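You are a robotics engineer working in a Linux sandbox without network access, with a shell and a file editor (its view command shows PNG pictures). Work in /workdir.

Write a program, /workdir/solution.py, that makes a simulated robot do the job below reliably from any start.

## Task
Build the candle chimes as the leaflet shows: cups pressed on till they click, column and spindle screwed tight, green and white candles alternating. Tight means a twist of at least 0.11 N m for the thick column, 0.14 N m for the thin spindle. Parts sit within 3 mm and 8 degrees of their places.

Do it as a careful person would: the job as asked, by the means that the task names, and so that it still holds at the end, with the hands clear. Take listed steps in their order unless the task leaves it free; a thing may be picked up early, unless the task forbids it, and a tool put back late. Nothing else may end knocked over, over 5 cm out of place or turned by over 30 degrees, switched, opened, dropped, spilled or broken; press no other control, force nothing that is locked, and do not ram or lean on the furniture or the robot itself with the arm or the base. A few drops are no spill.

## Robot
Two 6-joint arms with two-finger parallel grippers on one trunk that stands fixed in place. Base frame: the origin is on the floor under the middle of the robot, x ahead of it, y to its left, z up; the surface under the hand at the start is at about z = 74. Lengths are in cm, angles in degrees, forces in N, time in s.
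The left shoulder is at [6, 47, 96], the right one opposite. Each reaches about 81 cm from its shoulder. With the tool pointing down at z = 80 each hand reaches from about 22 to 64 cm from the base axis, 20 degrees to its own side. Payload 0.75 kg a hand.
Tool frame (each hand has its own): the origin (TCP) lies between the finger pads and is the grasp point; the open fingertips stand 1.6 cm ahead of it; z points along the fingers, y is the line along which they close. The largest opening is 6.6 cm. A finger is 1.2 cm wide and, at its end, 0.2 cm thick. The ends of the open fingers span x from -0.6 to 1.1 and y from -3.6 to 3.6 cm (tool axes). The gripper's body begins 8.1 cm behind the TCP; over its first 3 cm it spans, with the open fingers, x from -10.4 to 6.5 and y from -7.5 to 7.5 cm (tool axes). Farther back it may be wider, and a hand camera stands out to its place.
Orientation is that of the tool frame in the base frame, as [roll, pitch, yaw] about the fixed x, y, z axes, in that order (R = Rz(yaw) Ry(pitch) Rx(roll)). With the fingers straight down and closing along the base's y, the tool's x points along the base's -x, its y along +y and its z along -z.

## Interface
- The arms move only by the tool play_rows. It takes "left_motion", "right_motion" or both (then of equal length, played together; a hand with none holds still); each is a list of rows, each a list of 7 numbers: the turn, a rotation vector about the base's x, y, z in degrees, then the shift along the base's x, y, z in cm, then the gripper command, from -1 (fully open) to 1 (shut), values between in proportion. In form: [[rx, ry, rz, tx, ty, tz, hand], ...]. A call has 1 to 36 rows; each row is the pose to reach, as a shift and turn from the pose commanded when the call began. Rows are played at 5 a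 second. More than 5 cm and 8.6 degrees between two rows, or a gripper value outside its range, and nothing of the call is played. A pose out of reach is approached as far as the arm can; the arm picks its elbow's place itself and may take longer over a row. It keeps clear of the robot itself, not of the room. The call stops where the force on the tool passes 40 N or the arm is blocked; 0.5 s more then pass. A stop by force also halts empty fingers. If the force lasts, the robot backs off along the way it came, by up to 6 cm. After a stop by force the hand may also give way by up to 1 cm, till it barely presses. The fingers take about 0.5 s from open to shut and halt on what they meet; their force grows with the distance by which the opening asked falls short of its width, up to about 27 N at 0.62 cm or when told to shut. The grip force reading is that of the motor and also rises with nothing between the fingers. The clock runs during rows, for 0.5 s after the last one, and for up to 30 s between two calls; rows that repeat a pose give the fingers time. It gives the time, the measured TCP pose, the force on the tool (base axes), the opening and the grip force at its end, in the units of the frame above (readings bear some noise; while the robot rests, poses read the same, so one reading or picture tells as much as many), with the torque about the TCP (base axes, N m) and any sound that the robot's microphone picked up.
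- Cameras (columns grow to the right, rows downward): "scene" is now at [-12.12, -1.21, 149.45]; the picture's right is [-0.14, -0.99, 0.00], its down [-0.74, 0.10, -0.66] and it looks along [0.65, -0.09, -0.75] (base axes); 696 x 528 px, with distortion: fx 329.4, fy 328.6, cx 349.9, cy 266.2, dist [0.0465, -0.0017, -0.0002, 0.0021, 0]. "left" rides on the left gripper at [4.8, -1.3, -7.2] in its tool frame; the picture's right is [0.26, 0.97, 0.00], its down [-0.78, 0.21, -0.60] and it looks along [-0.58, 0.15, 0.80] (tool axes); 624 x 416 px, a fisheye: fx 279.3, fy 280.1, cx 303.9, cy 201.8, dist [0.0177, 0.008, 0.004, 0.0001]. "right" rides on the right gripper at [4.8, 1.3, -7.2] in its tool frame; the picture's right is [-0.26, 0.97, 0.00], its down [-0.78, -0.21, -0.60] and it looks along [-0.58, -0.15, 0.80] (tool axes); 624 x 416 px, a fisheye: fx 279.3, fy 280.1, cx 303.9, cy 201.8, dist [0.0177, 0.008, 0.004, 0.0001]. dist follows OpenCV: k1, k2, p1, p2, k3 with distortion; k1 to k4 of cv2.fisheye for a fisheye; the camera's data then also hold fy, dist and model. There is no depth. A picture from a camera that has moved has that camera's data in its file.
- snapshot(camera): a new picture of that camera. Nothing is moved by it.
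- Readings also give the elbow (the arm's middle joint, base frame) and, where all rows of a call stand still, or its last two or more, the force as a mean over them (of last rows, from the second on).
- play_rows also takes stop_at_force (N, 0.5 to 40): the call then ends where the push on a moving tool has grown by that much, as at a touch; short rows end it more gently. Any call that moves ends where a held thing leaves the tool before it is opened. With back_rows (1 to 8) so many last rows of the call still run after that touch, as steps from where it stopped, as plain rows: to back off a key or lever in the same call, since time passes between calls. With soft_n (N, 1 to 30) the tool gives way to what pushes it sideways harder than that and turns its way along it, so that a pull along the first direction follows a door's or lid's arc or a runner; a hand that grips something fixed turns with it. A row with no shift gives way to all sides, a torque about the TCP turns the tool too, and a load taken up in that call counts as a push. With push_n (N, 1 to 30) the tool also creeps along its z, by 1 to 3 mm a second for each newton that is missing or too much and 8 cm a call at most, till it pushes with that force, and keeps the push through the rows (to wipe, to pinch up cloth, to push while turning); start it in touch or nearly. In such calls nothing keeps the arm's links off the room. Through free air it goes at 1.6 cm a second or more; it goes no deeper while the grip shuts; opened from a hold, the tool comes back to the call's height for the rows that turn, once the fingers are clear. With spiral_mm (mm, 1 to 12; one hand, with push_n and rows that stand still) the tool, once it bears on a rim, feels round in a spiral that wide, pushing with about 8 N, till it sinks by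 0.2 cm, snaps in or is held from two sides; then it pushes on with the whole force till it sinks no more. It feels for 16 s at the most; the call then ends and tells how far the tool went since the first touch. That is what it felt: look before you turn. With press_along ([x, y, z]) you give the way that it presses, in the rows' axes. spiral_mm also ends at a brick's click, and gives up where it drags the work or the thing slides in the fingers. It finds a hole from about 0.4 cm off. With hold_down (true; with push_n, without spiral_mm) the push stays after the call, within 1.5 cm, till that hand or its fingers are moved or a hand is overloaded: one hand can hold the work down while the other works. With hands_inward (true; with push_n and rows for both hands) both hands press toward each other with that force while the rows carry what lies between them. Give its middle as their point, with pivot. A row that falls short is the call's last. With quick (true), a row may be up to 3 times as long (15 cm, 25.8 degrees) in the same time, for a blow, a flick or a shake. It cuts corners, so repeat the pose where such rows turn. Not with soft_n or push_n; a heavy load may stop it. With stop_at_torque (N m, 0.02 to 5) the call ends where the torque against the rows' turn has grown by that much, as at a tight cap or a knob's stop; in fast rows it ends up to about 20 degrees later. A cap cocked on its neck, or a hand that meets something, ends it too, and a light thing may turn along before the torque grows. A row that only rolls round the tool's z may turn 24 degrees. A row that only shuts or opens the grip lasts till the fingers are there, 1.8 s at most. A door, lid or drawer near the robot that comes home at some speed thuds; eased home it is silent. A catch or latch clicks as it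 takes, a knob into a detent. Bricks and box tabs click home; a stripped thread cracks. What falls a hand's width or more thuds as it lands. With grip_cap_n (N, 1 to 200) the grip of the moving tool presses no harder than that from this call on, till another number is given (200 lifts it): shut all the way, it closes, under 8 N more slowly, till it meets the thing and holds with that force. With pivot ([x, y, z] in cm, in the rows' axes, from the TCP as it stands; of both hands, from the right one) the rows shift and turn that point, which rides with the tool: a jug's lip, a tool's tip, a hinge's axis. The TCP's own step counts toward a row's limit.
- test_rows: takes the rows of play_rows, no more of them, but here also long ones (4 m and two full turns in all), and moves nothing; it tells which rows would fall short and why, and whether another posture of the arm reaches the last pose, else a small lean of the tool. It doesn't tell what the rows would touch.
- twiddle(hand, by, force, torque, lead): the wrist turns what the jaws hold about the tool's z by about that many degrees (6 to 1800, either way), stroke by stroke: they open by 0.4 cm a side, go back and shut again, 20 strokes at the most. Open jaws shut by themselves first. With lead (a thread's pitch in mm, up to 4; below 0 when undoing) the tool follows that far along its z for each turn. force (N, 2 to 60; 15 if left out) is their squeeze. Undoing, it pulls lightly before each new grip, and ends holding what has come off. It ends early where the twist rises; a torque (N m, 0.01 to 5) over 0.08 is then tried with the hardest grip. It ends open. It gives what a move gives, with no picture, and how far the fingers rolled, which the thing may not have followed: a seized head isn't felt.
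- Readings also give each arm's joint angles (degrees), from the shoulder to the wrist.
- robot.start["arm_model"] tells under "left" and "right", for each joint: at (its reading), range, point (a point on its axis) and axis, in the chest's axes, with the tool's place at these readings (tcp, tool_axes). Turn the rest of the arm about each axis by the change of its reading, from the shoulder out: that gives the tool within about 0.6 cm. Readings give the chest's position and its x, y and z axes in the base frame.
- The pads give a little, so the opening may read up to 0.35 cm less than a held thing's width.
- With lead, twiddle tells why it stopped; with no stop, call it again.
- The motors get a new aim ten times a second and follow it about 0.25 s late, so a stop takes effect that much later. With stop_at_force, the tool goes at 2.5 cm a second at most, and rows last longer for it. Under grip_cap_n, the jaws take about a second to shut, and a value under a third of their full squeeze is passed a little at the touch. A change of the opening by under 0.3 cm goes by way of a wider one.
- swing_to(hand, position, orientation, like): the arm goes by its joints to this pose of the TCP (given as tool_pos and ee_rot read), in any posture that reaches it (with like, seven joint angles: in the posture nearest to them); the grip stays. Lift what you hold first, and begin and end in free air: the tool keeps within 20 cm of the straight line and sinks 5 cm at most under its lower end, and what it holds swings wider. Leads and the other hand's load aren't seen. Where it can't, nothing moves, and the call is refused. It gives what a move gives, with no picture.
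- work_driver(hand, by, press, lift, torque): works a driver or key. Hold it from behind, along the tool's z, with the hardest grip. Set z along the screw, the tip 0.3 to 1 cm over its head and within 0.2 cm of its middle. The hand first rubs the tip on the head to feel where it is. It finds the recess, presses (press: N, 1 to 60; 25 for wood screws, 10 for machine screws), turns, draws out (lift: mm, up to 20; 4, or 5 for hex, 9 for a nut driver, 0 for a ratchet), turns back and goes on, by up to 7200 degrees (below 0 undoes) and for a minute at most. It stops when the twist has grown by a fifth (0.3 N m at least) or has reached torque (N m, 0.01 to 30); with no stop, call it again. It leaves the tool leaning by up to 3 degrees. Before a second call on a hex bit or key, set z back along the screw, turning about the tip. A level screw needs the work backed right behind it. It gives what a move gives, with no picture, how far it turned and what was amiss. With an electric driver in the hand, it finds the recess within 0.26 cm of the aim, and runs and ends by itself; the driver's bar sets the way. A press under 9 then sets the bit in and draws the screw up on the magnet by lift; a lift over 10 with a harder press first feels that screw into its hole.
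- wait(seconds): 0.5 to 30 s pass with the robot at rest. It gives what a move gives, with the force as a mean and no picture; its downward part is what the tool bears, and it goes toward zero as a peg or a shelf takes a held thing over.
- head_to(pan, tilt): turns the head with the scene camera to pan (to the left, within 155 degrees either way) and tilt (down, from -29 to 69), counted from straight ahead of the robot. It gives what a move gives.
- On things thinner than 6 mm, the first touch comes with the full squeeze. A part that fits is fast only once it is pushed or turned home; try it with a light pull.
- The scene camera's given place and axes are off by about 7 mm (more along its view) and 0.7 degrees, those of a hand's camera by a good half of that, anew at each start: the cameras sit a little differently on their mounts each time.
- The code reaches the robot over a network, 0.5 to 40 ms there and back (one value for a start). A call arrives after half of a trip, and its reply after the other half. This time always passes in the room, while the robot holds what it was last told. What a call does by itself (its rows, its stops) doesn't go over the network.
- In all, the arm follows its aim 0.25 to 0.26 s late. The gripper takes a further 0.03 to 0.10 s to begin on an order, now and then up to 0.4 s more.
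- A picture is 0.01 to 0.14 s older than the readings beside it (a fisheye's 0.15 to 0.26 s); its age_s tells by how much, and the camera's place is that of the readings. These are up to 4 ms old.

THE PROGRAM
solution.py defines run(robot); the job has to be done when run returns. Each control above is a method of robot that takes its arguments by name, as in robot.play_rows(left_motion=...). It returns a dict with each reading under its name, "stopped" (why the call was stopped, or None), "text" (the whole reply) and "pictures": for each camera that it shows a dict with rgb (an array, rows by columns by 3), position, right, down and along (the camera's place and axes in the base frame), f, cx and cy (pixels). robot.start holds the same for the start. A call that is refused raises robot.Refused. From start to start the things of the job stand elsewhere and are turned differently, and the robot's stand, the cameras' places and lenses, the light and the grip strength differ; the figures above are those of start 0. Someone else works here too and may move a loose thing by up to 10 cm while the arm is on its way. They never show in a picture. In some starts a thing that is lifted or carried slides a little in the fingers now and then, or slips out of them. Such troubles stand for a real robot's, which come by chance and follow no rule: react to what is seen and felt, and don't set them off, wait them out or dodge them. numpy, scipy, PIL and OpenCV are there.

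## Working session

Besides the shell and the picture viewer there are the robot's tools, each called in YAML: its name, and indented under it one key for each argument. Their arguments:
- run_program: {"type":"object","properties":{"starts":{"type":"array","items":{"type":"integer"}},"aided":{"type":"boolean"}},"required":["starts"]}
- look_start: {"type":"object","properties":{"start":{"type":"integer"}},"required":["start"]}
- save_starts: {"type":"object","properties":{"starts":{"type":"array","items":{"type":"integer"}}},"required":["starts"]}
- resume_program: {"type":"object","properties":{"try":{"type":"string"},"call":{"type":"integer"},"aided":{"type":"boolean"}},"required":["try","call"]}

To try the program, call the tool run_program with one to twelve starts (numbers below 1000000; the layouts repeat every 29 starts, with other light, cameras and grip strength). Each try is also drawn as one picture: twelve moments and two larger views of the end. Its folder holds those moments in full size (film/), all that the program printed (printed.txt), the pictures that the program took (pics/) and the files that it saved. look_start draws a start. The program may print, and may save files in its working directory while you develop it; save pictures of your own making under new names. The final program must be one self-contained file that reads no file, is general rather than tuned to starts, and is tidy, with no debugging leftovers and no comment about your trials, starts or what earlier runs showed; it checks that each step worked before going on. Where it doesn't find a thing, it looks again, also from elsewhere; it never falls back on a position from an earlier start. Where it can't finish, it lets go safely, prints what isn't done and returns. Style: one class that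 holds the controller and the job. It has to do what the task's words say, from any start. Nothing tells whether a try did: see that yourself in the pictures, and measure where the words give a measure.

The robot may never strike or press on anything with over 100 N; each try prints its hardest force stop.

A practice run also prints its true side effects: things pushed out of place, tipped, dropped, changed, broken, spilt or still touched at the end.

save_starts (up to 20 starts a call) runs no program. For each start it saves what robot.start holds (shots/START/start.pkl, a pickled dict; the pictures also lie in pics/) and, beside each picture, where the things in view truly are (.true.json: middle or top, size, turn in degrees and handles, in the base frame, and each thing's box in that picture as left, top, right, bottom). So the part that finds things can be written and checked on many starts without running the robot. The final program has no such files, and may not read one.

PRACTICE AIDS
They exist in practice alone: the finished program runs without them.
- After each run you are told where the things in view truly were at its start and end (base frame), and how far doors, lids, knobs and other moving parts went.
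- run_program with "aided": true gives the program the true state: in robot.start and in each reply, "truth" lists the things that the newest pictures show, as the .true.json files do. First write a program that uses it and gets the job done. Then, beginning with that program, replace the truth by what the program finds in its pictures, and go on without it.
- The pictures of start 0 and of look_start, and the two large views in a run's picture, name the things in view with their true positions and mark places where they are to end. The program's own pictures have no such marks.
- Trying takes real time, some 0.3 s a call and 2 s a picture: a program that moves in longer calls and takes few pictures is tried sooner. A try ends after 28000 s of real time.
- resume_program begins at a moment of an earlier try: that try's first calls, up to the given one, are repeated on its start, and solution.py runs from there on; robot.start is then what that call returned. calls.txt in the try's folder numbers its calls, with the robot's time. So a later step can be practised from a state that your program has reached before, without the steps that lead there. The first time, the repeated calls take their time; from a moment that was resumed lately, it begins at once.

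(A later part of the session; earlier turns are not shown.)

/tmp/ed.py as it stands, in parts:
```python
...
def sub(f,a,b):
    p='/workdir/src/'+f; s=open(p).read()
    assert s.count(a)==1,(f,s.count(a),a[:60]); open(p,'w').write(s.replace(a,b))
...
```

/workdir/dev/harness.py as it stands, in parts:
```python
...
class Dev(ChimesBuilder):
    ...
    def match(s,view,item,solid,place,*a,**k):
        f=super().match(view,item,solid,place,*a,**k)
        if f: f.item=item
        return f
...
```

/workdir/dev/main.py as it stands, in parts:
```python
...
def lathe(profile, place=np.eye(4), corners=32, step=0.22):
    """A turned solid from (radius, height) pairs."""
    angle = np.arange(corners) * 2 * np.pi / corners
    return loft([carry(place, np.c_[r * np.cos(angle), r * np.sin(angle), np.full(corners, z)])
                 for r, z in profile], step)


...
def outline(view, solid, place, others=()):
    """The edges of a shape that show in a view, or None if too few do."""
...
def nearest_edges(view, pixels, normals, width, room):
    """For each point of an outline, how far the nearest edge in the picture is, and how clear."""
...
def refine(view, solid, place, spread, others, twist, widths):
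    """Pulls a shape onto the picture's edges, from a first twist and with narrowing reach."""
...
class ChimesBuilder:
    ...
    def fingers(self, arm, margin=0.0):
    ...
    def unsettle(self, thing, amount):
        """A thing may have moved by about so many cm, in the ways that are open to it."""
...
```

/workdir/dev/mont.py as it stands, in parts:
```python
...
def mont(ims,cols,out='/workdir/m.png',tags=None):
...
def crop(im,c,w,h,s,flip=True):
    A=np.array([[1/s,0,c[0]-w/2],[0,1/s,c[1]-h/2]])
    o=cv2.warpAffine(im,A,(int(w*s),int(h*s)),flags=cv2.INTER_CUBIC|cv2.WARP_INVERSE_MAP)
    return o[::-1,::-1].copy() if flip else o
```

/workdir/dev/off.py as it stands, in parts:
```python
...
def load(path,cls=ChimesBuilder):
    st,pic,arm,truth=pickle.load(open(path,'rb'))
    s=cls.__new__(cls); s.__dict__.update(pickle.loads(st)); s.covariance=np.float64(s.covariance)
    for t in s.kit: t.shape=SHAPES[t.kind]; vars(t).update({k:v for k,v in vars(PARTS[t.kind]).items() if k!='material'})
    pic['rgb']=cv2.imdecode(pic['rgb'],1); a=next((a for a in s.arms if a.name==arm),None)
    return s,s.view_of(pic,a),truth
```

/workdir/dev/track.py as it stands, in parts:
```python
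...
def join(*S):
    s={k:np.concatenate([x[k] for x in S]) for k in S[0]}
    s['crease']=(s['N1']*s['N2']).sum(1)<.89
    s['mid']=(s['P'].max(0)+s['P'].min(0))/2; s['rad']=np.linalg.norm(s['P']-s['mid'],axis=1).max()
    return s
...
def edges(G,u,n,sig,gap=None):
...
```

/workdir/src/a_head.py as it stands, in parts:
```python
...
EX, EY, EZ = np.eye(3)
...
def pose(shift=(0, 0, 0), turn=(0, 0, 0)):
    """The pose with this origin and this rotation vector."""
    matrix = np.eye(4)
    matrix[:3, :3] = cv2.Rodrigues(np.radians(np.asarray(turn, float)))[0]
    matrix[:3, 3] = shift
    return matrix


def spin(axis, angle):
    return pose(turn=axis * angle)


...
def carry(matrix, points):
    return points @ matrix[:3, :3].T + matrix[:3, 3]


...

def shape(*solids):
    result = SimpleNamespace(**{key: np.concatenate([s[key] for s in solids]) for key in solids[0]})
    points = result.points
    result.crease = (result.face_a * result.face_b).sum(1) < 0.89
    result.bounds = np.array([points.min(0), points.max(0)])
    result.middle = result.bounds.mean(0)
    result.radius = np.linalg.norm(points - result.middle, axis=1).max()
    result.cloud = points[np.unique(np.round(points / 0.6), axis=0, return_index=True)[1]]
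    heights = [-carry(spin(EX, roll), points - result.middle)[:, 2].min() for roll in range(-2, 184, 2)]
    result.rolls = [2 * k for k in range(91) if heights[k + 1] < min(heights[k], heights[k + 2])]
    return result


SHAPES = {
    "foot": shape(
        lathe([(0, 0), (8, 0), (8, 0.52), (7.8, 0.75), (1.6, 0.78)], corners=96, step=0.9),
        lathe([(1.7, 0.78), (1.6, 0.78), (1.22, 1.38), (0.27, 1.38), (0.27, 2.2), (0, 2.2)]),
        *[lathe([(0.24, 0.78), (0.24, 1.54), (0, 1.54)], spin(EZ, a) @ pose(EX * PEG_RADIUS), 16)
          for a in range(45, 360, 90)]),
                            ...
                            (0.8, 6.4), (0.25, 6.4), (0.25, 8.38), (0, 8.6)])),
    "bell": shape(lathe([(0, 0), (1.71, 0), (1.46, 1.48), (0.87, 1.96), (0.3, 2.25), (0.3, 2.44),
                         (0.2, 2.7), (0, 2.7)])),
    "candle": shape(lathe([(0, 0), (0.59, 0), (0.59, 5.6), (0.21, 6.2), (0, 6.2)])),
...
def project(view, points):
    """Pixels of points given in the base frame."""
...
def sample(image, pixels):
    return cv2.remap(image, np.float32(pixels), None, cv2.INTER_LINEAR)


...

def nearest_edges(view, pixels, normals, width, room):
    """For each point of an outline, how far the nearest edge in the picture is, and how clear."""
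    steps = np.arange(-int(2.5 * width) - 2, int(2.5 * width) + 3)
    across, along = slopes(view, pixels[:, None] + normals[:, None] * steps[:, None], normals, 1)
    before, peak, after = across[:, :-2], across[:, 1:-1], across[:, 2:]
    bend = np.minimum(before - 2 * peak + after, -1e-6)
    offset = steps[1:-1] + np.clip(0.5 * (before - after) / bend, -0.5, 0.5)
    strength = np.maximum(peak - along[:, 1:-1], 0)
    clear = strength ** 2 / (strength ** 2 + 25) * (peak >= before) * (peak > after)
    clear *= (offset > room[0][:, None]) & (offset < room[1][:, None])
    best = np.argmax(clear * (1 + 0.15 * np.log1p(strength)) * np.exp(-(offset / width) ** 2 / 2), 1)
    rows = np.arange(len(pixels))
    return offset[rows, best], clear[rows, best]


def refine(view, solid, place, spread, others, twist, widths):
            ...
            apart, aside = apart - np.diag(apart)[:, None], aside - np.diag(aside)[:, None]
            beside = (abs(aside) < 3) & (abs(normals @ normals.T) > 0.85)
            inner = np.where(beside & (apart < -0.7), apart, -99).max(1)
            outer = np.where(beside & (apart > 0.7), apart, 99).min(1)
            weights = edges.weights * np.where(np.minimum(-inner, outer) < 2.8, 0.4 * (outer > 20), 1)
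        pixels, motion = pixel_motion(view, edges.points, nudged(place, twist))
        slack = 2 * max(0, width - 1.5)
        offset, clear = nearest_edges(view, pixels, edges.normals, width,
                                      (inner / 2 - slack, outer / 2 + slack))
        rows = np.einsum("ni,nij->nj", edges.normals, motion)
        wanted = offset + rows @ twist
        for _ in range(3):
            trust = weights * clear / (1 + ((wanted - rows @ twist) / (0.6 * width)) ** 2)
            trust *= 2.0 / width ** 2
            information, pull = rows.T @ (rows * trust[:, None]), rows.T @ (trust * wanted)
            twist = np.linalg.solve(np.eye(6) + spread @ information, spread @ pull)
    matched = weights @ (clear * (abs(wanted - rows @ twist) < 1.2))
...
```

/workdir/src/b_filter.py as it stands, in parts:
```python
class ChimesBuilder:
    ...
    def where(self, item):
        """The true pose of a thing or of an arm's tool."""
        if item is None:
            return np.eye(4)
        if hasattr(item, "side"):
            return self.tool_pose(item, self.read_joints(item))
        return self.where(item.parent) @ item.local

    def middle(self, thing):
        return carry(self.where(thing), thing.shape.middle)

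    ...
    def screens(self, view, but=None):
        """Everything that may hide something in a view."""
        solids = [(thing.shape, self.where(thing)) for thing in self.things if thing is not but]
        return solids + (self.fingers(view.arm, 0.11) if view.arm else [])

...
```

```bash
cd /workdir; ls dev; cat dev/harness.py dev/ed.py dev/off.py dev/sh.py dev/lg.sh dev/build.sh; sed -n 336,356p src/a_head.py
```

```text
D.pkl
W.pkl
__pycache__
ba.py
build.sh
cache
cam.py
cl.py
ed.py
exp.py
harness.py
jd.py
lay.py
lg.sh
lib.py
main.py
mock.py
mon.sh
mont.py
off.py
par.json
plot.py
rt.py
run.py
sc.py
sh.py
shapes.py
src_old
sym.py
t1.py
t10.py
t11.py
t12.py
t13.py
t14.py
t15.py
t2.py
t3.py
t4.py
t5.py
t6.py
t7.py
t8.py
t9.py
tb.py
track.py
import sys,pickle,time,os,copy
sys.path.insert(0,'/workdir/dev')
import main
from main import *
np.set_printoptions(precision=2,suppress=True,linewidth=200)
KIND={'chimes foot':'foot','candle cup':'cup','bell':'bell','thick column':'column','thin spindle':'spindle','green chime candle':'candle','white chime candle':'candle','clover striker':'striker','fan wheel':'wheel','bell bar':'bar'}
LOG=None
def log(*a):
    global LOG
    if LOG is None: LOG=open('log.txt','w')
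    print(*a,file=LOG,flush=True)
class Spy:
    def __init__(s,r): s.r=r; s.start=r.start; s.Refused=r.Refused; s.n=0; s.truth=r.start.get('truth'); s.calls=[]; s.loud=True; s.limit=1e9
    def __getattr__(s,k):
        def f(**kw):
            r=getattr(s.r,k)(**kw); s.n+=1; s.truth=r.get('truth')
            s.calls.append((s.n,k,kw,{a:b for a,b in r.items() if a not in('pictures',)}))
            if r.get('time',0)>s.limit or os.path.exists('/workdir/STOP'): print('LIMIT'); raise KeyboardInterrupt
            e=[l for l in r['text'].split('\n') if not l.startswith(('time','left_','right_','chest','head','left joints','right joints','truth','taken'))]
            if e:
                log(s.n,'  >>',e)
                if s.loud: print(s.n,'  >>',e)
            return r
        return f
class Dev(ChimesBuilder):
    def __init__(s,robot,ckpt=None):
        spy=Spy(robot); s.cur=None; os.makedirs('ov',exist_ok=True)
        if ckpt:
            d=pickle.load(open(ckpt,'rb')); spy.n=d.pop('n'); s.__dict__.update(d); s.robot=spy
            for t in s.kit: t.shape=SHAPES[t.kind]; vars(t).update({k:v for k,v in vars(PARTS[t.kind]).items() if k!='material'})
        else: super().__init__(spy)
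    def state(s):
        d={k:v for k,v in s.__dict__.items() if k not in('robot','cur')}; d['n']=s.robot.n
        sh=[t.shape for t in s.kit]
        for t in s.kit: t.shape=None
        b=pickle.dumps(d)
        for t,x in zip(s.kit,sh): t.shape=x
        return b
    def ckpt(s,tag=''):
        open(f'ck_{s.robot.n}.pkl','wb').write(s.state()); log('CKPT',s.robot.n,tag,s.reading['time'])
    def flush(s):
        if s.cur is not None: cv2.imwrite(f'ov/{s.cur.n:04d}.jpg',s.cur.ov[::-1,::-1,::-1] if s.cur.arm else s.cur.ov[...,::-1],[1,92])
        s.cur=None
    def view_of(s,picture,arm):
        s.flush(); v=super().view_of(picture,arm); v.n=s.robot.n; v.ov=cv2.resize(v.rgb,None,fx=2,fy=2,interpolation=cv2.INTER_CUBIC); s.cur=v
        cov=s.covariance; s.covariance=np.float32(cov)
        pickle.dump((s.state(),dict(picture,rgb=cv2.imencode('.png',picture['rgb'])[1]),arm and arm.name,s.robot.truth),open(f'ov/{v.n:04d}.pkl','wb')); s.covariance=cov
        return v
    def true(s,thing):
        m=carry(s.where(thing),thing.shape.middle)
        c=[t for t in (s.robot.truth or []) if KIND.get(t['name'])==thing.kind]
        return min(c,key=lambda t:np.linalg.norm(m-t['centre']),default=None)
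    def cmp(s,thing):
        W=s.where(thing); m=carry(W,thing.shape.middle); t=s.true(thing)
        return f"{thing.name} est {m} yaw {heading(W[:2,0]):.1f} lean {lean(W):.1f}"+(f" | true {t['centre']} {t['yaw']} {t['tilt']}" if t else '')
    def match(s,view,item,solid,place,*a,**k):
        f=super().match(view,item,solid,place,*a,**k)
        if f: f.item=item
        return f
    def learn(s,view,f):
        super().learn(view,f)
        if f:
            item=f.item
            for u in project(view,carry(s.where(item) if hasattr(item,'kind') and f.good else f.pose,f.edges.points)): cv2.circle(view.ov,(int(u[0]*2+1),int(u[1]*2+1)),1,(0,0,255) if f.good else (255,0,0),-1)
            log(view.n,'  fit','ok ' if f.good else 'BAD','sc %.2f sur %.1f vis %.2f d %.0f'%(f.score,f.surprise,f.edges.share,np.linalg.norm(f.pose[:3,3]-view.pose[:3,3])),f.twist,s.cmp(item) if hasattr(item,'kind') else 'finger')
        return f
    def finish(s):
        s.flush(); pickle.dump(s.robot.calls,open('calls.pkl','wb'))
import re,sys
def sub(f,a,b):
    p='/workdir/src/'+f; s=open(p).read()
    assert s.count(a)==1,(f,s.count(a),a[:60]); open(p,'w').write(s.replace(a,b))
def fn(f,name,new):
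    """replace a method/function by name"""
    p='/workdir/src/'+f; s=open(p).read()
    m=re.search(r'^( *)(@\w+\n *)?def '+name+r'\(.*?(?=^\1(?:def |@|# ----)|^\S|\Z)',s[:],re.S|re.M)
    i=re.search(r'^( *)(@\w+\n *)?def '+name+r'\(',s,re.M); ind=i.group(1)
    rest=s[i.end():]; e=re.search(r'\n\n+(?='+ind+r'(def |@|# ----)|\S)',rest)
    end=i.end()+(e.start() if e else len(rest.rstrip('\n')))
    open(p,'w').write(s[:i.start()]+new.strip('\n')+s[end:])
"""offline: load per-picture state"""
import sys,pickle,glob; sys.path.insert(0,'/workdir/dev')
from main import *
from mont import mont,crop
np.set_printoptions(precision=2,suppress=True,linewidth=200)
def load(path,cls=ChimesBuilder):
    st,pic,arm,truth=pickle.load(open(path,'rb'))
    s=cls.__new__(cls); s.__dict__.update(pickle.loads(st)); s.covariance=np.float64(s.covariance)
    for t in s.kit: t.shape=SHAPES[t.kind]; vars(t).update({k:v for k,v in vars(PARTS[t.kind]).items() if k!='material'})
    pic['rgb']=cv2.imdecode(pic['rgb'],1); a=next((a for a in s.arms if a.name==arm),None)
    return s,s.view_of(pic,a),truth
"""sh.py run n ... [run n ...] [-z]: montage of overlays"""
import sys,glob,cv2; sys.path.insert(0,'/workdir/dev')
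from mont import *
z='-z' in sys.argv; fs=[]; tags=[]
for a in sys.argv[1:]:
    if '_' in a: d=a
    elif a[0]!='-': fs.append(f'/workdir/runs/{d}/ov/{int(a):04d}.jpg'); tags.append(d.split('start')[1]+':'+a)
ims=[cv2.imread(f)[...,::-1] for f in fs]
if z: ims=[i[220:680,330:950] for i in ims]
elif len(ims)>1: ims=[cv2.resize(i,(624,416),interpolation=cv2.INTER_AREA) for i in ims]
mont(ims,min(len(ims),2 if len(ims)==4 else 3),tags=tags)
# lg.sh run from to [pattern]
awk -v a=$2 -v b=$3 '$1+0>=a && $1+0<=b' /workdir/runs/$1*/log.txt | grep -E "${4:-##|>>}" | sed -E 's/ +/ /g; s/\[ /[/g' | cut -c1-${5:-190}
cd /workdir; cat src/*.py > dev/main.py


def in_frame(view, points):
    pixels = project(view, points)
    inside = ((pixels > 3) & (pixels < np.array(view.rgb.shape[1::-1]) - 4)).all(1)
    if view.fisheye:
        inside &= np.linalg.norm(pixels - view.centre, axis=1) < 1.1 * view.focal[0]
    return inside & ((points - view.pose[:3, 3]) @ view.pose[:3, 2] > 0)


def hidden(view, points, solids):
    """Which points lie behind one of the (shape, pose) pairs."""
    result = np.zeros(len(points), bool)
    for solid, place in solids:
        back = inverse(place)
        local, eye = np.float32(carry(back, points)), np.float32(carry(back, view.pose[:3, 3]))
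        sight = eye - local
        nearest = np.clip(((solid.middle - local) * sight).sum(1) / (sight ** 2).sum(1), 0, 1)
        miss = np.linalg.norm(local + nearest[:, None] * sight - solid.middle, axis=1)
        near = np.flatnonzero(~result & (miss < solid.radius))
        if len(near):
```

```bash
cd /workdir; ls runs | tail -20; ls runs/032_start38 | head -20; cat dev/mont.py dev/cl.py; df -h /workdir | tail -1; du -sh runs
```

```text
023_start18
024_start18
025_start18
026_start18
027_start18
028_start18
029_start2
029_start7
030_start2
031_start2
032_start29
032_start30
032_start32
032_start38
032_start45
032_start48
032_start49
032_start54
033_start38
034_start38
calls.pkl
calls.txt
ck_108.pkl
ck_130.pkl
ck_154.pkl
ck_215.pkl
ck_239.pkl
ck_256.pkl
ck_31.pkl
ck_350.pkl
ck_370.pkl
ck_391.pkl
ck_407.pkl
ck_428.pkl
ck_446.pkl
ck_46.pkl
ck_467.pkl
ck_518.pkl
ck_539.pkl
ck_579.pkl
import pickle,sys,glob,numpy as np,cv2
def last(): return sorted(glob.glob('/workdir/runs/*'))[-1]
def load(r=None):
    d=last() if r is None else glob.glob(f'/workdir/runs/{int(r):03d}_*')[0]
    return pickle.load(open(d+'/log.pkl','rb'))
def mont(ims,cols,out='/workdir/m.png',tags=None):
    h=max(i.shape[0] for i in ims);w=max(i.shape[1] for i in ims);rows=-(-len(ims)//cols)
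    M=np.zeros((rows*h,cols*w,3),np.uint8)
    for k,i in enumerate(ims):
        i=np.ascontiguousarray(i)
        if i.ndim==2: i=cv2.cvtColor(i,cv2.COLOR_GRAY2RGB)
        if tags: cv2.putText(i,str(tags[k]),(3,14),0,.45,(255,0,255),1)
        M[k//cols*h:k//cols*h+i.shape[0],k%cols*w:k%cols*w+i.shape[1]]=i
    cv2.imwrite(out,M[...,::-1])
def crop(im,c,w,h,s,flip=True):
    A=np.array([[1/s,0,c[0]-w/2],[0,1/s,c[1]-h/2]])
    o=cv2.warpAffine(im,A,(int(w*s),int(h*s)),flags=cv2.INTER_CUBIC|cv2.WARP_INVERSE_MAP)
    return o[::-1,::-1].copy() if flip else o
"""cl.py run a b [names]"""
import pickle,numpy as np,sys,glob
np.set_printoptions(precision=2,suppress=True,linewidth=200)
a=sys.argv[1]; d=glob.glob(f'/workdir/runs/{a}*' if '_' not in a else f'/workdir/runs/{a}')[0]
C=pickle.load(open(d+'/calls.pkl','rb')); h='right'
for n,k,kw,r in C:
    if k=='play_rows': h='left' if 'left_motion' in kw else 'right'
    if int(sys.argv[2])<=n<=int(sys.argv[3]) and k!='snapshot':
        print(n,k[:4],'%.1f'%r['time'],*( (len(kw[h+'_motion']),np.array(kw[h+'_motion'][-1])[2:]) if k=='play_rows' else ()),np.array(r[h+'_tool_pos']),r[h+'_force'],r[h+'_ft_torque'][2],r[h+'_opening'],*[(t['centre'],t['yaw'],t['tilt']) for t in r.get('truth',[]) if any(x in t['name'] for x in sys.argv[4:])],r.get('heard') or '')
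/dev/vda        252G  3.0G   79G   4% /
1.4G	runs
```

View /workdir/start0/pics/000_scene.png

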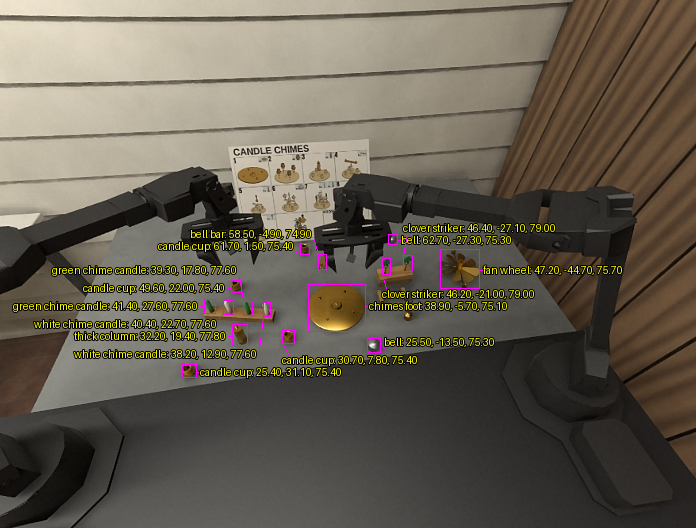

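```bash
cd /workdir; for r in 29 30 32 38 45 48 49 54; do echo == $r; grep -E "fit .* bell " runs/032_start$r/log.txt | awk '{print $1,$3,$5,$7,$9,$11}' | awk '$6<16' | head -24 | tr '\n' ';'; echo; done
```

```text
== 29
71 ok 0.58 0.3 1.00 15;379 ok 0.59 0.1 1.00 15;381 ok 0.51 0.6 1.00 11;385 ok 0.60 1.2 0.92 10;387 ok 0.69 0.1 0.92 10;389 ok 0.70 0.0 0.92 10;391 ok 0.71 0.0 0.92 10;395 ok 0.80 0.7 1.00 14;397 ok 0.50 1.3 1.00 14;399 BAD 0.31 0.3 1.00 11;399 BAD 0.31 0.1 1.00 11;406 ok 0.51 2.2 1.00 15;408 BAD 0.29 4.6 1.00 11;408 BAD 0.29 1.5 1.00 11;415 ok 0.48 2.6 1.00 15;418 BAD 0.26 1.7 1.00 11;418 BAD 0.26 0.2 1.00 11;425 ok 0.46 1.4 1.00 14;427 BAD 0.29 1.3 1.00 11;427 BAD 0.29 0.8 1.00 11;434 ok 0.50 1.7 1.00 14;436 BAD 0.26 1.4 1.00 11;436 BAD 0.27 0.1 1.00 11;443 ok 0.48 1.7 1.00 15;
== 30

== 32

== 38
41 BAD 0.28 0.1 0.18 15;90 BAD 0.24 0.1 0.17 14;94 ok 0.50 0.7 0.28 15;244 ok 0.49 1.1 0.97 13;249 ok 0.36 0.4 0.69 14;374 ok 0.64 0.1 1.00 15;376 ok 0.52 1.9 1.00 11;380 ok 0.48 1.6 0.94 10;382 ok 0.67 1.4 0.93 10;384 ok 0.66 0.7 0.94 10;387 ok 0.73 0.2 0.94 10;391 ok 0.72 1.5 1.00 14;393 ok 0.54 1.4 1.00 14;395 ok 0.54 0.3 1.00 10;400 ok 0.57 1.1 0.93 9;402 ok 0.56 0.0 0.93 9;407 ok 0.57 0.8 1.00 14;410 ok 0.45 0.5 1.00 13;412 ok 0.37 3.1 1.00 10;417 ok 0.51 1.6 0.93 10;419 ok 0.57 0.2 0.93 10;421 ok 0.71 0.1 0.93 10;424 ok 0.70 0.1 0.93 10;428 ok 0.71 0.2 1.00 13;
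== 45
372 ok 0.40 0.3 1.00 13;374 BAD 0.29 0.1 1.00 10;374 BAD 0.29 0.1 1.00 10;381 ok 0.43 3.6 1.00 14;384 BAD 0.33 2.4 1.00 10;384 BAD 0.34 0.8 1.00 10;391 ok 0.42 4.4 1.00 14;394 BAD 0.30 0.4 1.00 10;394 BAD 0.30 0.2 1.00 10;401 ok 0.39 0.3 1.00 13;403 BAD 0.30 0.4 1.00 10;403 BAD 0.31 0.0 1.00 10;410 ok 0.43 3.7 1.00 14;413 BAD 0.27 1.2 1.00 10;413 BAD 0.27 0.4 1.00 10;420 ok 0.46 3.7 1.00 14;423 BAD 0.30 1.4 1.00 10;423 BAD 0.29 0.5 1.00 10;430 ok 0.43 1.4 1.00 14;433 BAD 0.30 1.1 1.00 10;433 BAD 0.30 0.5 1.00 10;440 ok 0.41 0.2 1.00 13;442 BAD 0.34 1.1 1.00 10;442 BAD 0.34 0.9 1.00 10;
== 48

== 49
34 ok 0.61 0.5 1.00 15;37 ok 0.48 1.1 1.00 11;42 BAD 0.32 1.8 0.95 10;42 BAD 0.33 0.1 0.95 10;58 BAD 0.28 0.1 0.94 10;58 BAD 0.29 0.0 0.95 10;61 BAD 0.32 0.0 0.94 10;61 BAD 0.30 0.0 0.94 10;64 BAD 0.29 0.0 0.94 10;64 BAD 0.30 0.0 0.96 10;67 BAD 0.31 0.0 0.96 10;67 BAD 0.31 0.0 0.96 10;70 BAD 0.29 0.0 0.96 10;70 BAD 0.21 4.1 0.94 10;73 BAD 0.24 3.3 0.96 11;73 BAD 0.24 3.2 0.94 10;76 BAD 0.23 2.6 0.93 10;76 BAD 0.27 2.6 0.96 11;79 BAD 0.27 2.6 0.95 11;79 BAD 0.25 0.2 0.96 11;82 BAD 0.25 2.3 0.96 11;82 BAD 0.23 2.9 0.95 13;85 BAD 0.18 1.9 0.99 12;85 BAD 0.09 4.6 0.89 15;
== 54
```

```bash
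cd /workdir; export OMP_NUM_THREADS=1; cat > dev/zb.py <<'E'
"""zb.py kind run n [run] n...: zoomed raw pictures of a kind with refit overlay"""
from off import *
kind=sys.argv[1]; ims=[];tags=[]
for a in sys.argv[2:]:
    if '_' in a: d=a; continue
    s,v,tr=load(f'/workdir/runs/{d}/ov/{int(a):04d}.pkl')
    t=min((t for t in s.things if t.kind==kind),key=lambda t:np.linalg.norm(s.middle(t)-s.where(v.arm)[:3,3]))
    f=s.match(v,t,t.shape,s.where(t),s.screens(v,t))
    c=project(v,carry(f.pose,t.shape.middle[None]))[0]; w=max(100,int(1.25*np.ptp(f.edges.pixels,axis=0).max())); z=400/w
    im=crop(v.rgb,c,w,w,z,False); o=im.copy()
    for u in project(v,carry(f.pose,f.edges.points)): cv2.circle(o,tuple(np.int32((u-c+w/2)*z+.5).tolist()),1,(255,0,0),-1)
    ims+=[im[::-1,::-1],o[::-1,::-1]]; tags+=[d[4:]+':'+a,'%.2f'%f.score]
mont(ims,4,tags=tags)
E
python3 dev/zb.py bell 032_start29 399 381 032_start45 374 032_start49 42 032_start38 412 421
```

```text
(no output)
```

View /workdir/m.png

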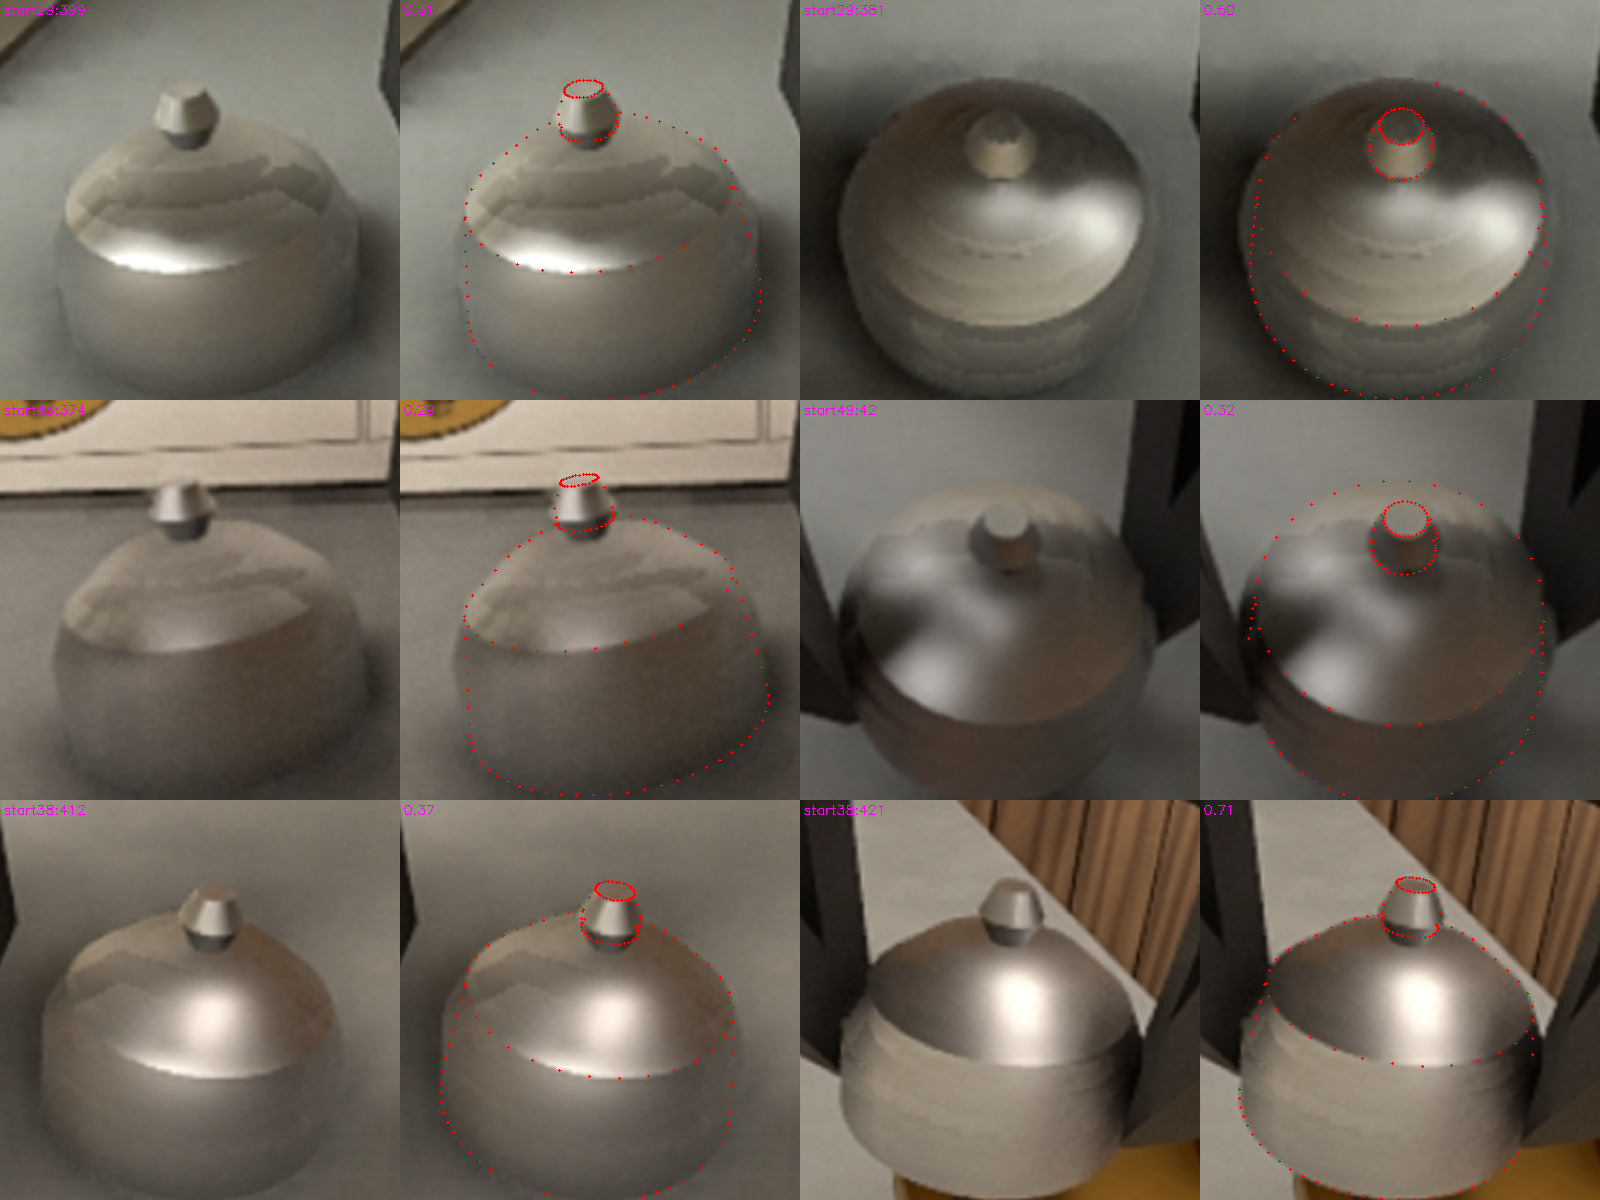

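```bash
cd /workdir; export OMP_NUM_THREADS=1; cat > dev/bellfit.py <<'E'
from off import *
import main
V=[('29',[379,381,387,391,395,399,408]),('45',[372,374,384]),('49',[37,42,58]),('38',[376,380,387,395,402,412,417,421,424])]
D=[]
for r,ns in V:
    for n in ns:
        s,v,tr=load(f'/workdir/runs/032_start{r}/ov/{n:04d}.pkl')
        t=min((t for t in s.things if t.kind=='bell'),key=lambda t:np.linalg.norm(s.middle(t)-s.where(v.arm)[:3,3]))
        o=s.screens(v,t); f=s.match(v,t,t.shape,s.where(t),o)
        D.append([v,f.pose,np.diag([2,2,0,.1,.1,.03])**2,s.fingers(v.arm,.11)])
def mk(p): return shape(lathe([(0,0),(1.71,0)]+[tuple(x) for x in p.reshape(-1,2)]+[(0,p[-1])]))
def sc(p,upd=False):
    sh=mk(p); out=[]
    for d in D:
        f=refine(d[0],sh,d[1],d[2],d[3],np.zeros(6),[2,1.5,1.2])
        if upd: d[1]=f.pose
        e=outline(d[0],sh,f.pose,d[3]); off,cl=nearest_edges(d[0],e.pixels,e.normals,1.2,(np.full(len(e.pixels),-9),np.full(len(e.pixels),9)))
        out.append(((e.weights@(cl*np.exp(-off**2/2/.7**2)))/e.weights.sum(),f.score))
    return np.array(out)
p=np.array([1.67,.75,1.42,1.48,.87,1.96,.2,2.22,.32,2.42,.17,2.68]); b=sc(p,True); b=sc(p,True); print(b.mean(0)); b=b[:,0].mean()
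for st in (.04,.04,.02,.02):
    for k in range(len(p)):
        for sg in (1,-1):
            q=p.copy(); q[k]+=sg*st; c=sc(q)[:,0].mean()
            if c>b: p,b=q,c; break
    sc(p,True); o=sc(p); b=o[:,0].mean(); print(p,o.mean(0))
print(o[:,1])
E
time python3 dev/bellfit.py
```

```text
[0.43 0.51]
[1.71 0.79 1.46 1.48 0.83 1.96 0.24 2.18 0.36 2.38 0.21 2.68] [0.49 0.56]
[1.71 0.83 1.46 1.48 0.87 1.96 0.24 2.14 0.36 2.38 0.21 2.68] [0.5  0.57]
[1.71 0.85 1.46 1.48 0.87 1.96 0.24 2.12 0.34 2.36 0.19 2.68] [0.52 0.57]
[1.71 0.87 1.46 1.48 0.85 1.96 0.24 2.12 0.34 2.38 0.19 2.68] [0.53 0.57]
[0.61 0.57 0.73 0.75 0.86 0.38 0.36 0.4  0.4  0.44 0.51 0.38 0.32 0.59 0.52 0.89 0.58 0.66 0.45 0.58 0.82 0.8 ]
real	0m14.612s
user	0m14.422s
sys	0m0.176s
```

```bash
cd /workdir; export OMP_NUM_THREADS=1; cat > /tmp/e.py <<'E'
import sys; sys.path.insert(0,'/workdir/dev')
from ed import *
sub('a_head.py','''    "bell": shape(lathe([(0, 0), (1.71, 0), (1.46, 1.48), (0.87, 1.96), (0.3, 2.25), (0.3, 2.44),
                         (0.2, 2.7), (0, 2.7)])),''','''    "bell": shape(lathe([(0, 0), (1.71, 0), (1.71, 0.85), (1.46, 1.48), (0.86, 1.96), (0.24, 2.14),
                         (0.34, 2.38), (0.19, 2.68), (0, 2.68)]), contrast=2.7),''')
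sub('a_head.py','''def shape(*solids):
    result = SimpleNamespace(**{key: np.concatenate([s[key] for s in solids]) for key in solids[0]})
''','''def shape(*solids, contrast=5.0):
    """Joins solids; contrast is the change of colour per pixel that makes an edge half clear."""
    result = SimpleNamespace(**{key: np.concatenate([s[key] for s in solids]) for key in solids[0]})
    result.contrast = contrast
''')
sub('a_head.py','def nearest_edges(view, pixels, normals, width, room):','def nearest_edges(view, pixels, normals, width, room, contrast):')
sub('a_head.py','(strength ** 2 + 25)','(strength ** 2 + contrast ** 2)')
sub('a_head.py','(inner / 2 - slack, outer / 2 + slack))','(inner / 2 - slack, outer / 2 + slack), solid.contrast)')
E
python3 /tmp/e.py; sh dev/build.sh; cat > /tmp/t.py <<'E'
import sys; sys.path.insert(0,'/workdir/dev')
from off import *
V=[('29',[379,381,395,399,408]),('45',[372,374,384]),('49',[34,37]),('38',[376,395,410,412])]
for c in (5,2.7,2):
  SHAPES['bell'].contrast=c; T=[];F=[]
  for r,ns in V:
    for n in ns:
        s,v,tr=load(f'/workdir/runs/032_start{r}/ov/{n:04d}.pkl')
        t=min((t for t in s.things if t.kind=='bell'),key=lambda t:np.linalg.norm(s.middle(t)-s.where(v.arm)[:3,3]))
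        o=s.screens(v,t); T.append(s.match(v,t,t.shape,s.where(t),o).score); s.unsettle(t,.7)
        fs=[s.match(v,t,t.shape,pose(carry(spin(EZ,a),EX*4.5))@s.where(t),o) for a in range(0,360,60)]
        F+=[f.score for f in fs if f and f.edges.share>.5]
  print(c,np.array(T),np.percentile(F,[25,50,75,90,100]))
E
python3 /tmp/t.py
```

```text
5 [0.61 0.55 0.87 0.37 0.36 0.4  0.39 0.44 0.57 0.49 0.6  0.58 0.46 0.44] [0.04 0.07 0.12 0.19 0.29]
2.7 [0.73 0.69 0.93 0.52 0.53 0.55 0.51 0.57 0.73 0.67 0.73 0.75 0.62 0.6 ] [0.07 0.1  0.16 0.23 0.32]
2 [0.77 0.73 0.95 0.58 0.6  0.6  0.56 0.63 0.78 0.73 0.78 0.8  0.68 0.66] [0.09 0.13 0.18 0.26 0.34]
```

```bash
cd /workdir; cat > dev/fs.py <<'E'
"""fit score stats"""
import re,sys,glob,numpy as np,collections
np.set_printoptions(precision=2,suppress=True,linewidth=200)
D=collections.defaultdict(list)
for f in glob.glob(f'/workdir/runs/{sys.argv[1]}*/log.txt'):
    for l in open(f):
        m=re.match(r'(\d+) +fit (\w+) +sc (\S+) sur (\S+) vis (\S+) d (\d+) \[.*?\] (\w+)',l)
        if m and float(m[5])>.25 and int(m[6])<20: D[m[7]].append((float(m[3]),f.split('start')[1].split('/')[0]+':'+m[1],float(m[5])))
for k,v in D.items():
    v.sort(); print(k,len(v),np.percentile([x[0] for x in v],[1,5,25,50]),' '.join(f'{b}({a})' for a,b,c in v[:8] if a<.42))
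E
python3 dev/fs.py 032
```

```text
finger 32 [0.42 0.49 0.54 0.56] 38:11(0.39)
bar 106 [0.52 0.56 0.64 0.75] 
cup 644 [0.19 0.41 0.6  0.69] 48:59(0.0) 48:59(0.0) 32:240(0.03) 32:240(0.09) 32:240(0.14) 48:228(0.18) 48:231(0.18) 45:305(0.2)
rack 18 [0.76 0.78 0.82 0.89] 
candle 88 [0.11 0.35 0.61 0.68] 38:528(0.06) 38:507(0.12) 38:505(0.22) 38:511(0.27) 38:509(0.35) 38:494(0.36) 38:505(0.36) 38:496(0.4)
foot 221 [0.46 0.54 0.68 0.76] 32:240(0.17) 32:240(0.18)
column 141 [0.39 0.45 0.55 0.61] 38:270(0.37) 38:310(0.39) 38:268(0.4)
bell 181 [0.12 0.24 0.29 0.44] 49:85(0.09) 38:562(0.1) 49:91(0.13) 49:88(0.17) 49:85(0.18) 49:91(0.19) 49:70(0.21) 49:76(0.23)
spindle 147 [0.5  0.59 0.68 0.7 ] 
striker 20 [0.58 0.61 0.64 0.67] 
block 9 [0.79 0.8  0.82 0.85] 
wheel 26 [0.2  0.21 0.73 0.81] 38:562(0.2) 38:565(0.2) 38:562(0.22)
rest 39 [0.7  0.72 0.72 0.74] 
```

```bash
cd /workdir; export OMP_NUM_THREADS=1; python3 dev/zb.py column 032_start38 166 170 270 032_start29 170 032_start45 190 032_start32 190; cp m.png m1.png;  python3 dev/zb.py cup 032_start32 91 85 032_start38 50 58 60 494
```

```text
Traceback (most recent call last):
  File "/workdir/dev/zb.py", line 6, in <module>
    s,v,tr=load(f'/workdir/runs/{d}/ov/{int(a):04d}.pkl')
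           ~~~~^^^^^^^^^^^^^^^^^^^^^^^^^^^^^^^^^^^^^^^^^^
  File "/workdir/dev/off.py", line 7, in load
    st,pic,arm,truth=pickle.load(open(path,'rb'))
                                 ~~~~^^^^^^^^^^^
FileNotFoundError: [Errno 2] No such file or directory: '/workdir/runs/032_start38/ov/0166.pkl'
Traceback (most recent call last):
  File "/workdir/dev/zb.py", line 6, in <module>
    s,v,tr=load(f'/workdir/runs/{d}/ov/{int(a):04d}.pkl')
           ~~~~^^^^^^^^^^^^^^^^^^^^^^^^^^^^^^^^^^^^^^^^^^
  File "/workdir/dev/off.py", line 7, in load
    st,pic,arm,truth=pickle.load(open(path,'rb'))
                                 ~~~~^^^^^^^^^^^
FileNotFoundError: [Errno 2] No such file or directory: '/workdir/runs/032_start32/ov/0085.pkl'
```

View /workdir/m1.png

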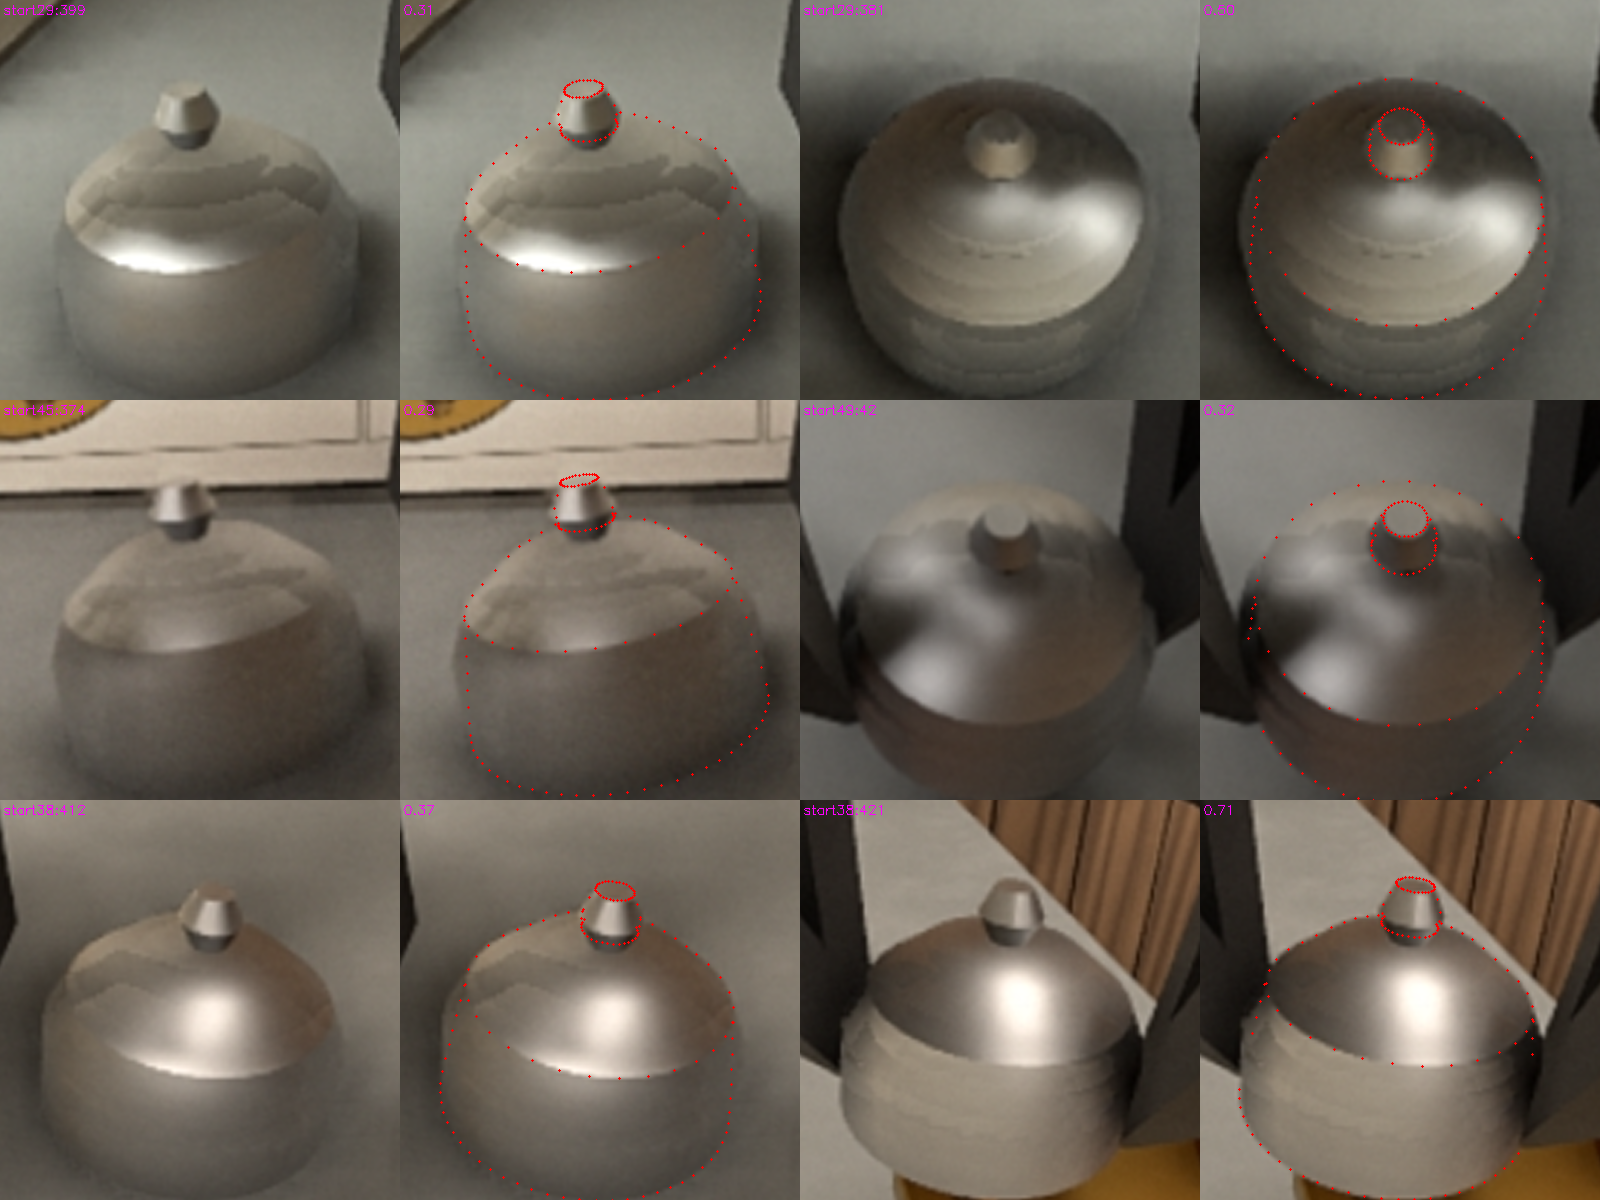

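View /workdir/m.png

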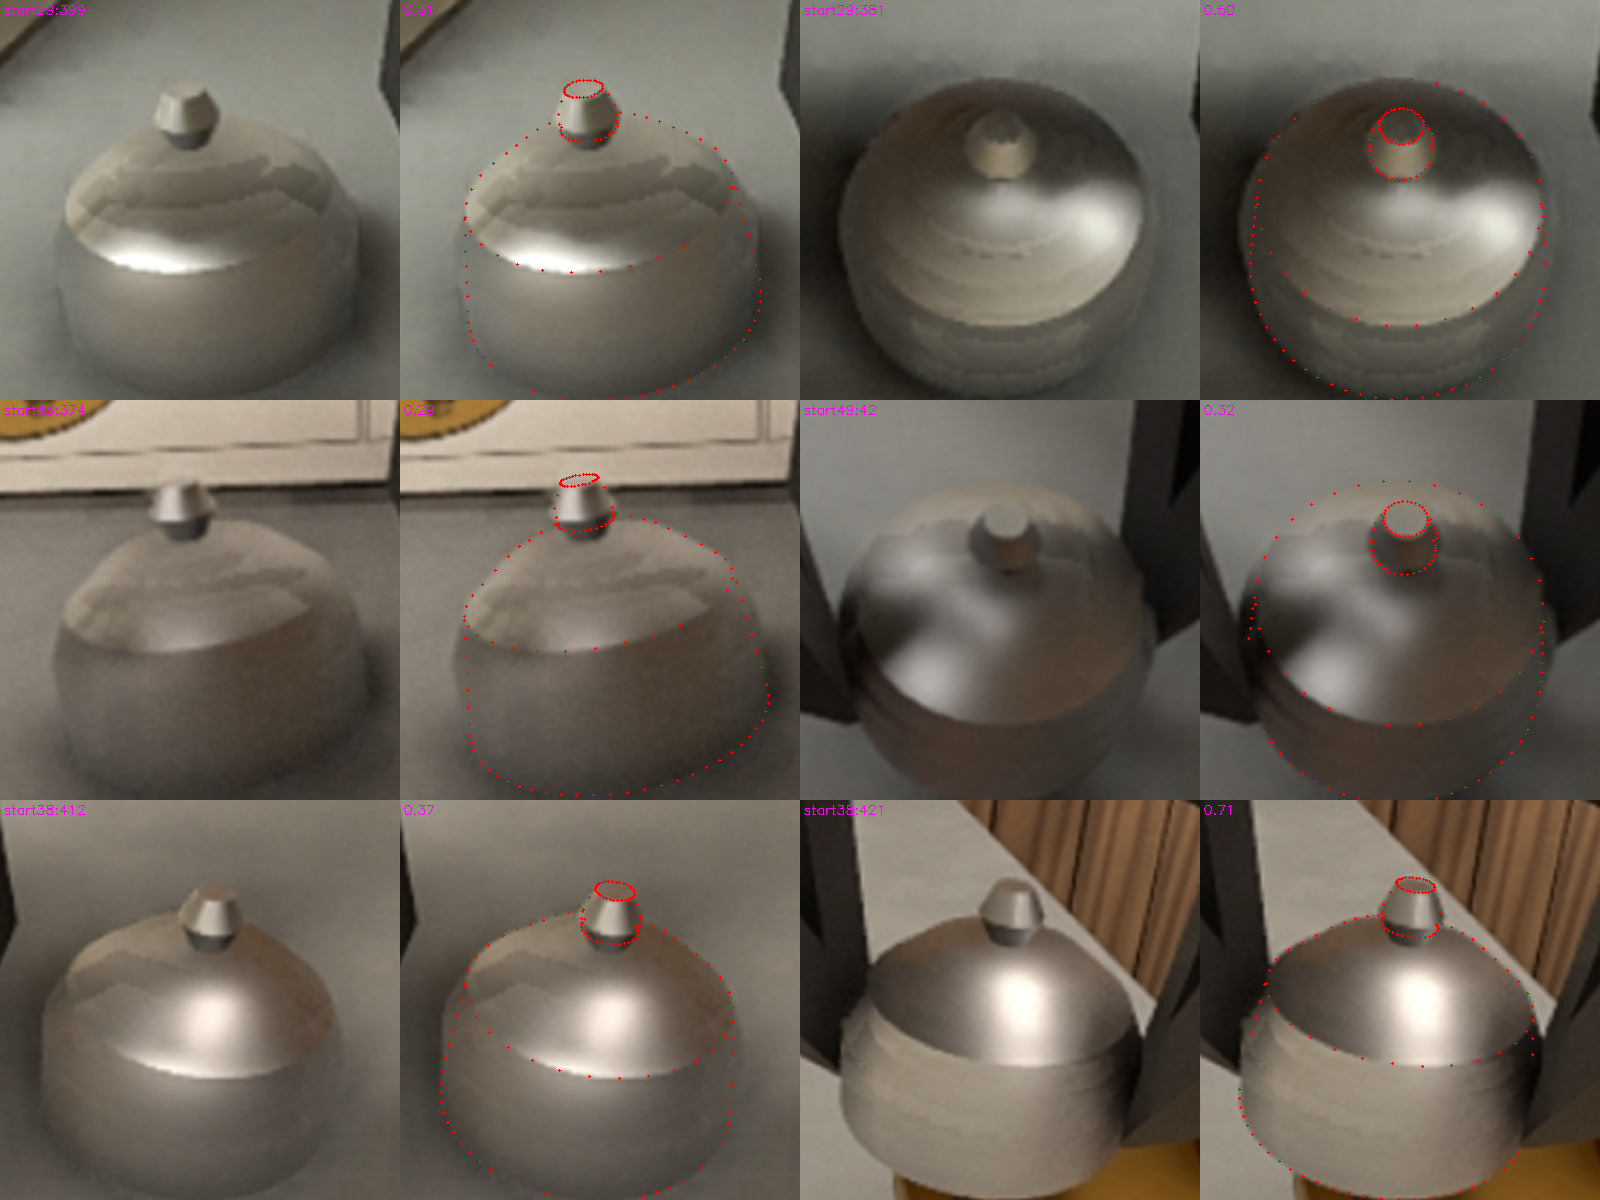

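```bash
cd /workdir; export OMP_NUM_THREADS=1; cat > dev/sel.py <<'E'
"""sel.py batch kind count [maxd]: close views"""
import re,sys,glob,random
def sel(batch,kind,count,maxd=14):
    L=set()
    for f in glob.glob(f'/workdir/runs/{batch}*/log.txt'):
        for l in open(f):
            m=re.match(r'(\d+) +fit (\w+) +sc (\S+) sur (\S+) vis (\S+) d (\d+) \[.*?\] (\w+)',l)
            if m and m[7]==kind and float(m[5])>.8 and int(m[6])<=maxd and float(m[3])>.3: L.add((f.split('/')[3],m[1]))
    random.seed(1); L=sorted(L); return random.sample(L,min(count,len(L)))
if __name__=='__main__': print(*[' '.join(x) for x in sel(sys.argv[1],sys.argv[2],*map(int,sys.argv[3:]))])
E
python3 dev/zb.py column $(python3 dev/sel.py 032 column 4 16) && cp m.png m1.png && python3 dev/zb.py cup 032_start32 91 $(python3 dev/sel.py 032 cup 3 12) && python3 -c "
import cv2,numpy as np
cv2.imwrite('m.png',cv2.resize(np.vstack([cv2.imread('m1.png'),cv2.imread('m.png')]),None,fx=.85,fy=.85,interpolation=cv2.INTER_AREA)); print('ok')"
```

```text
ok
```

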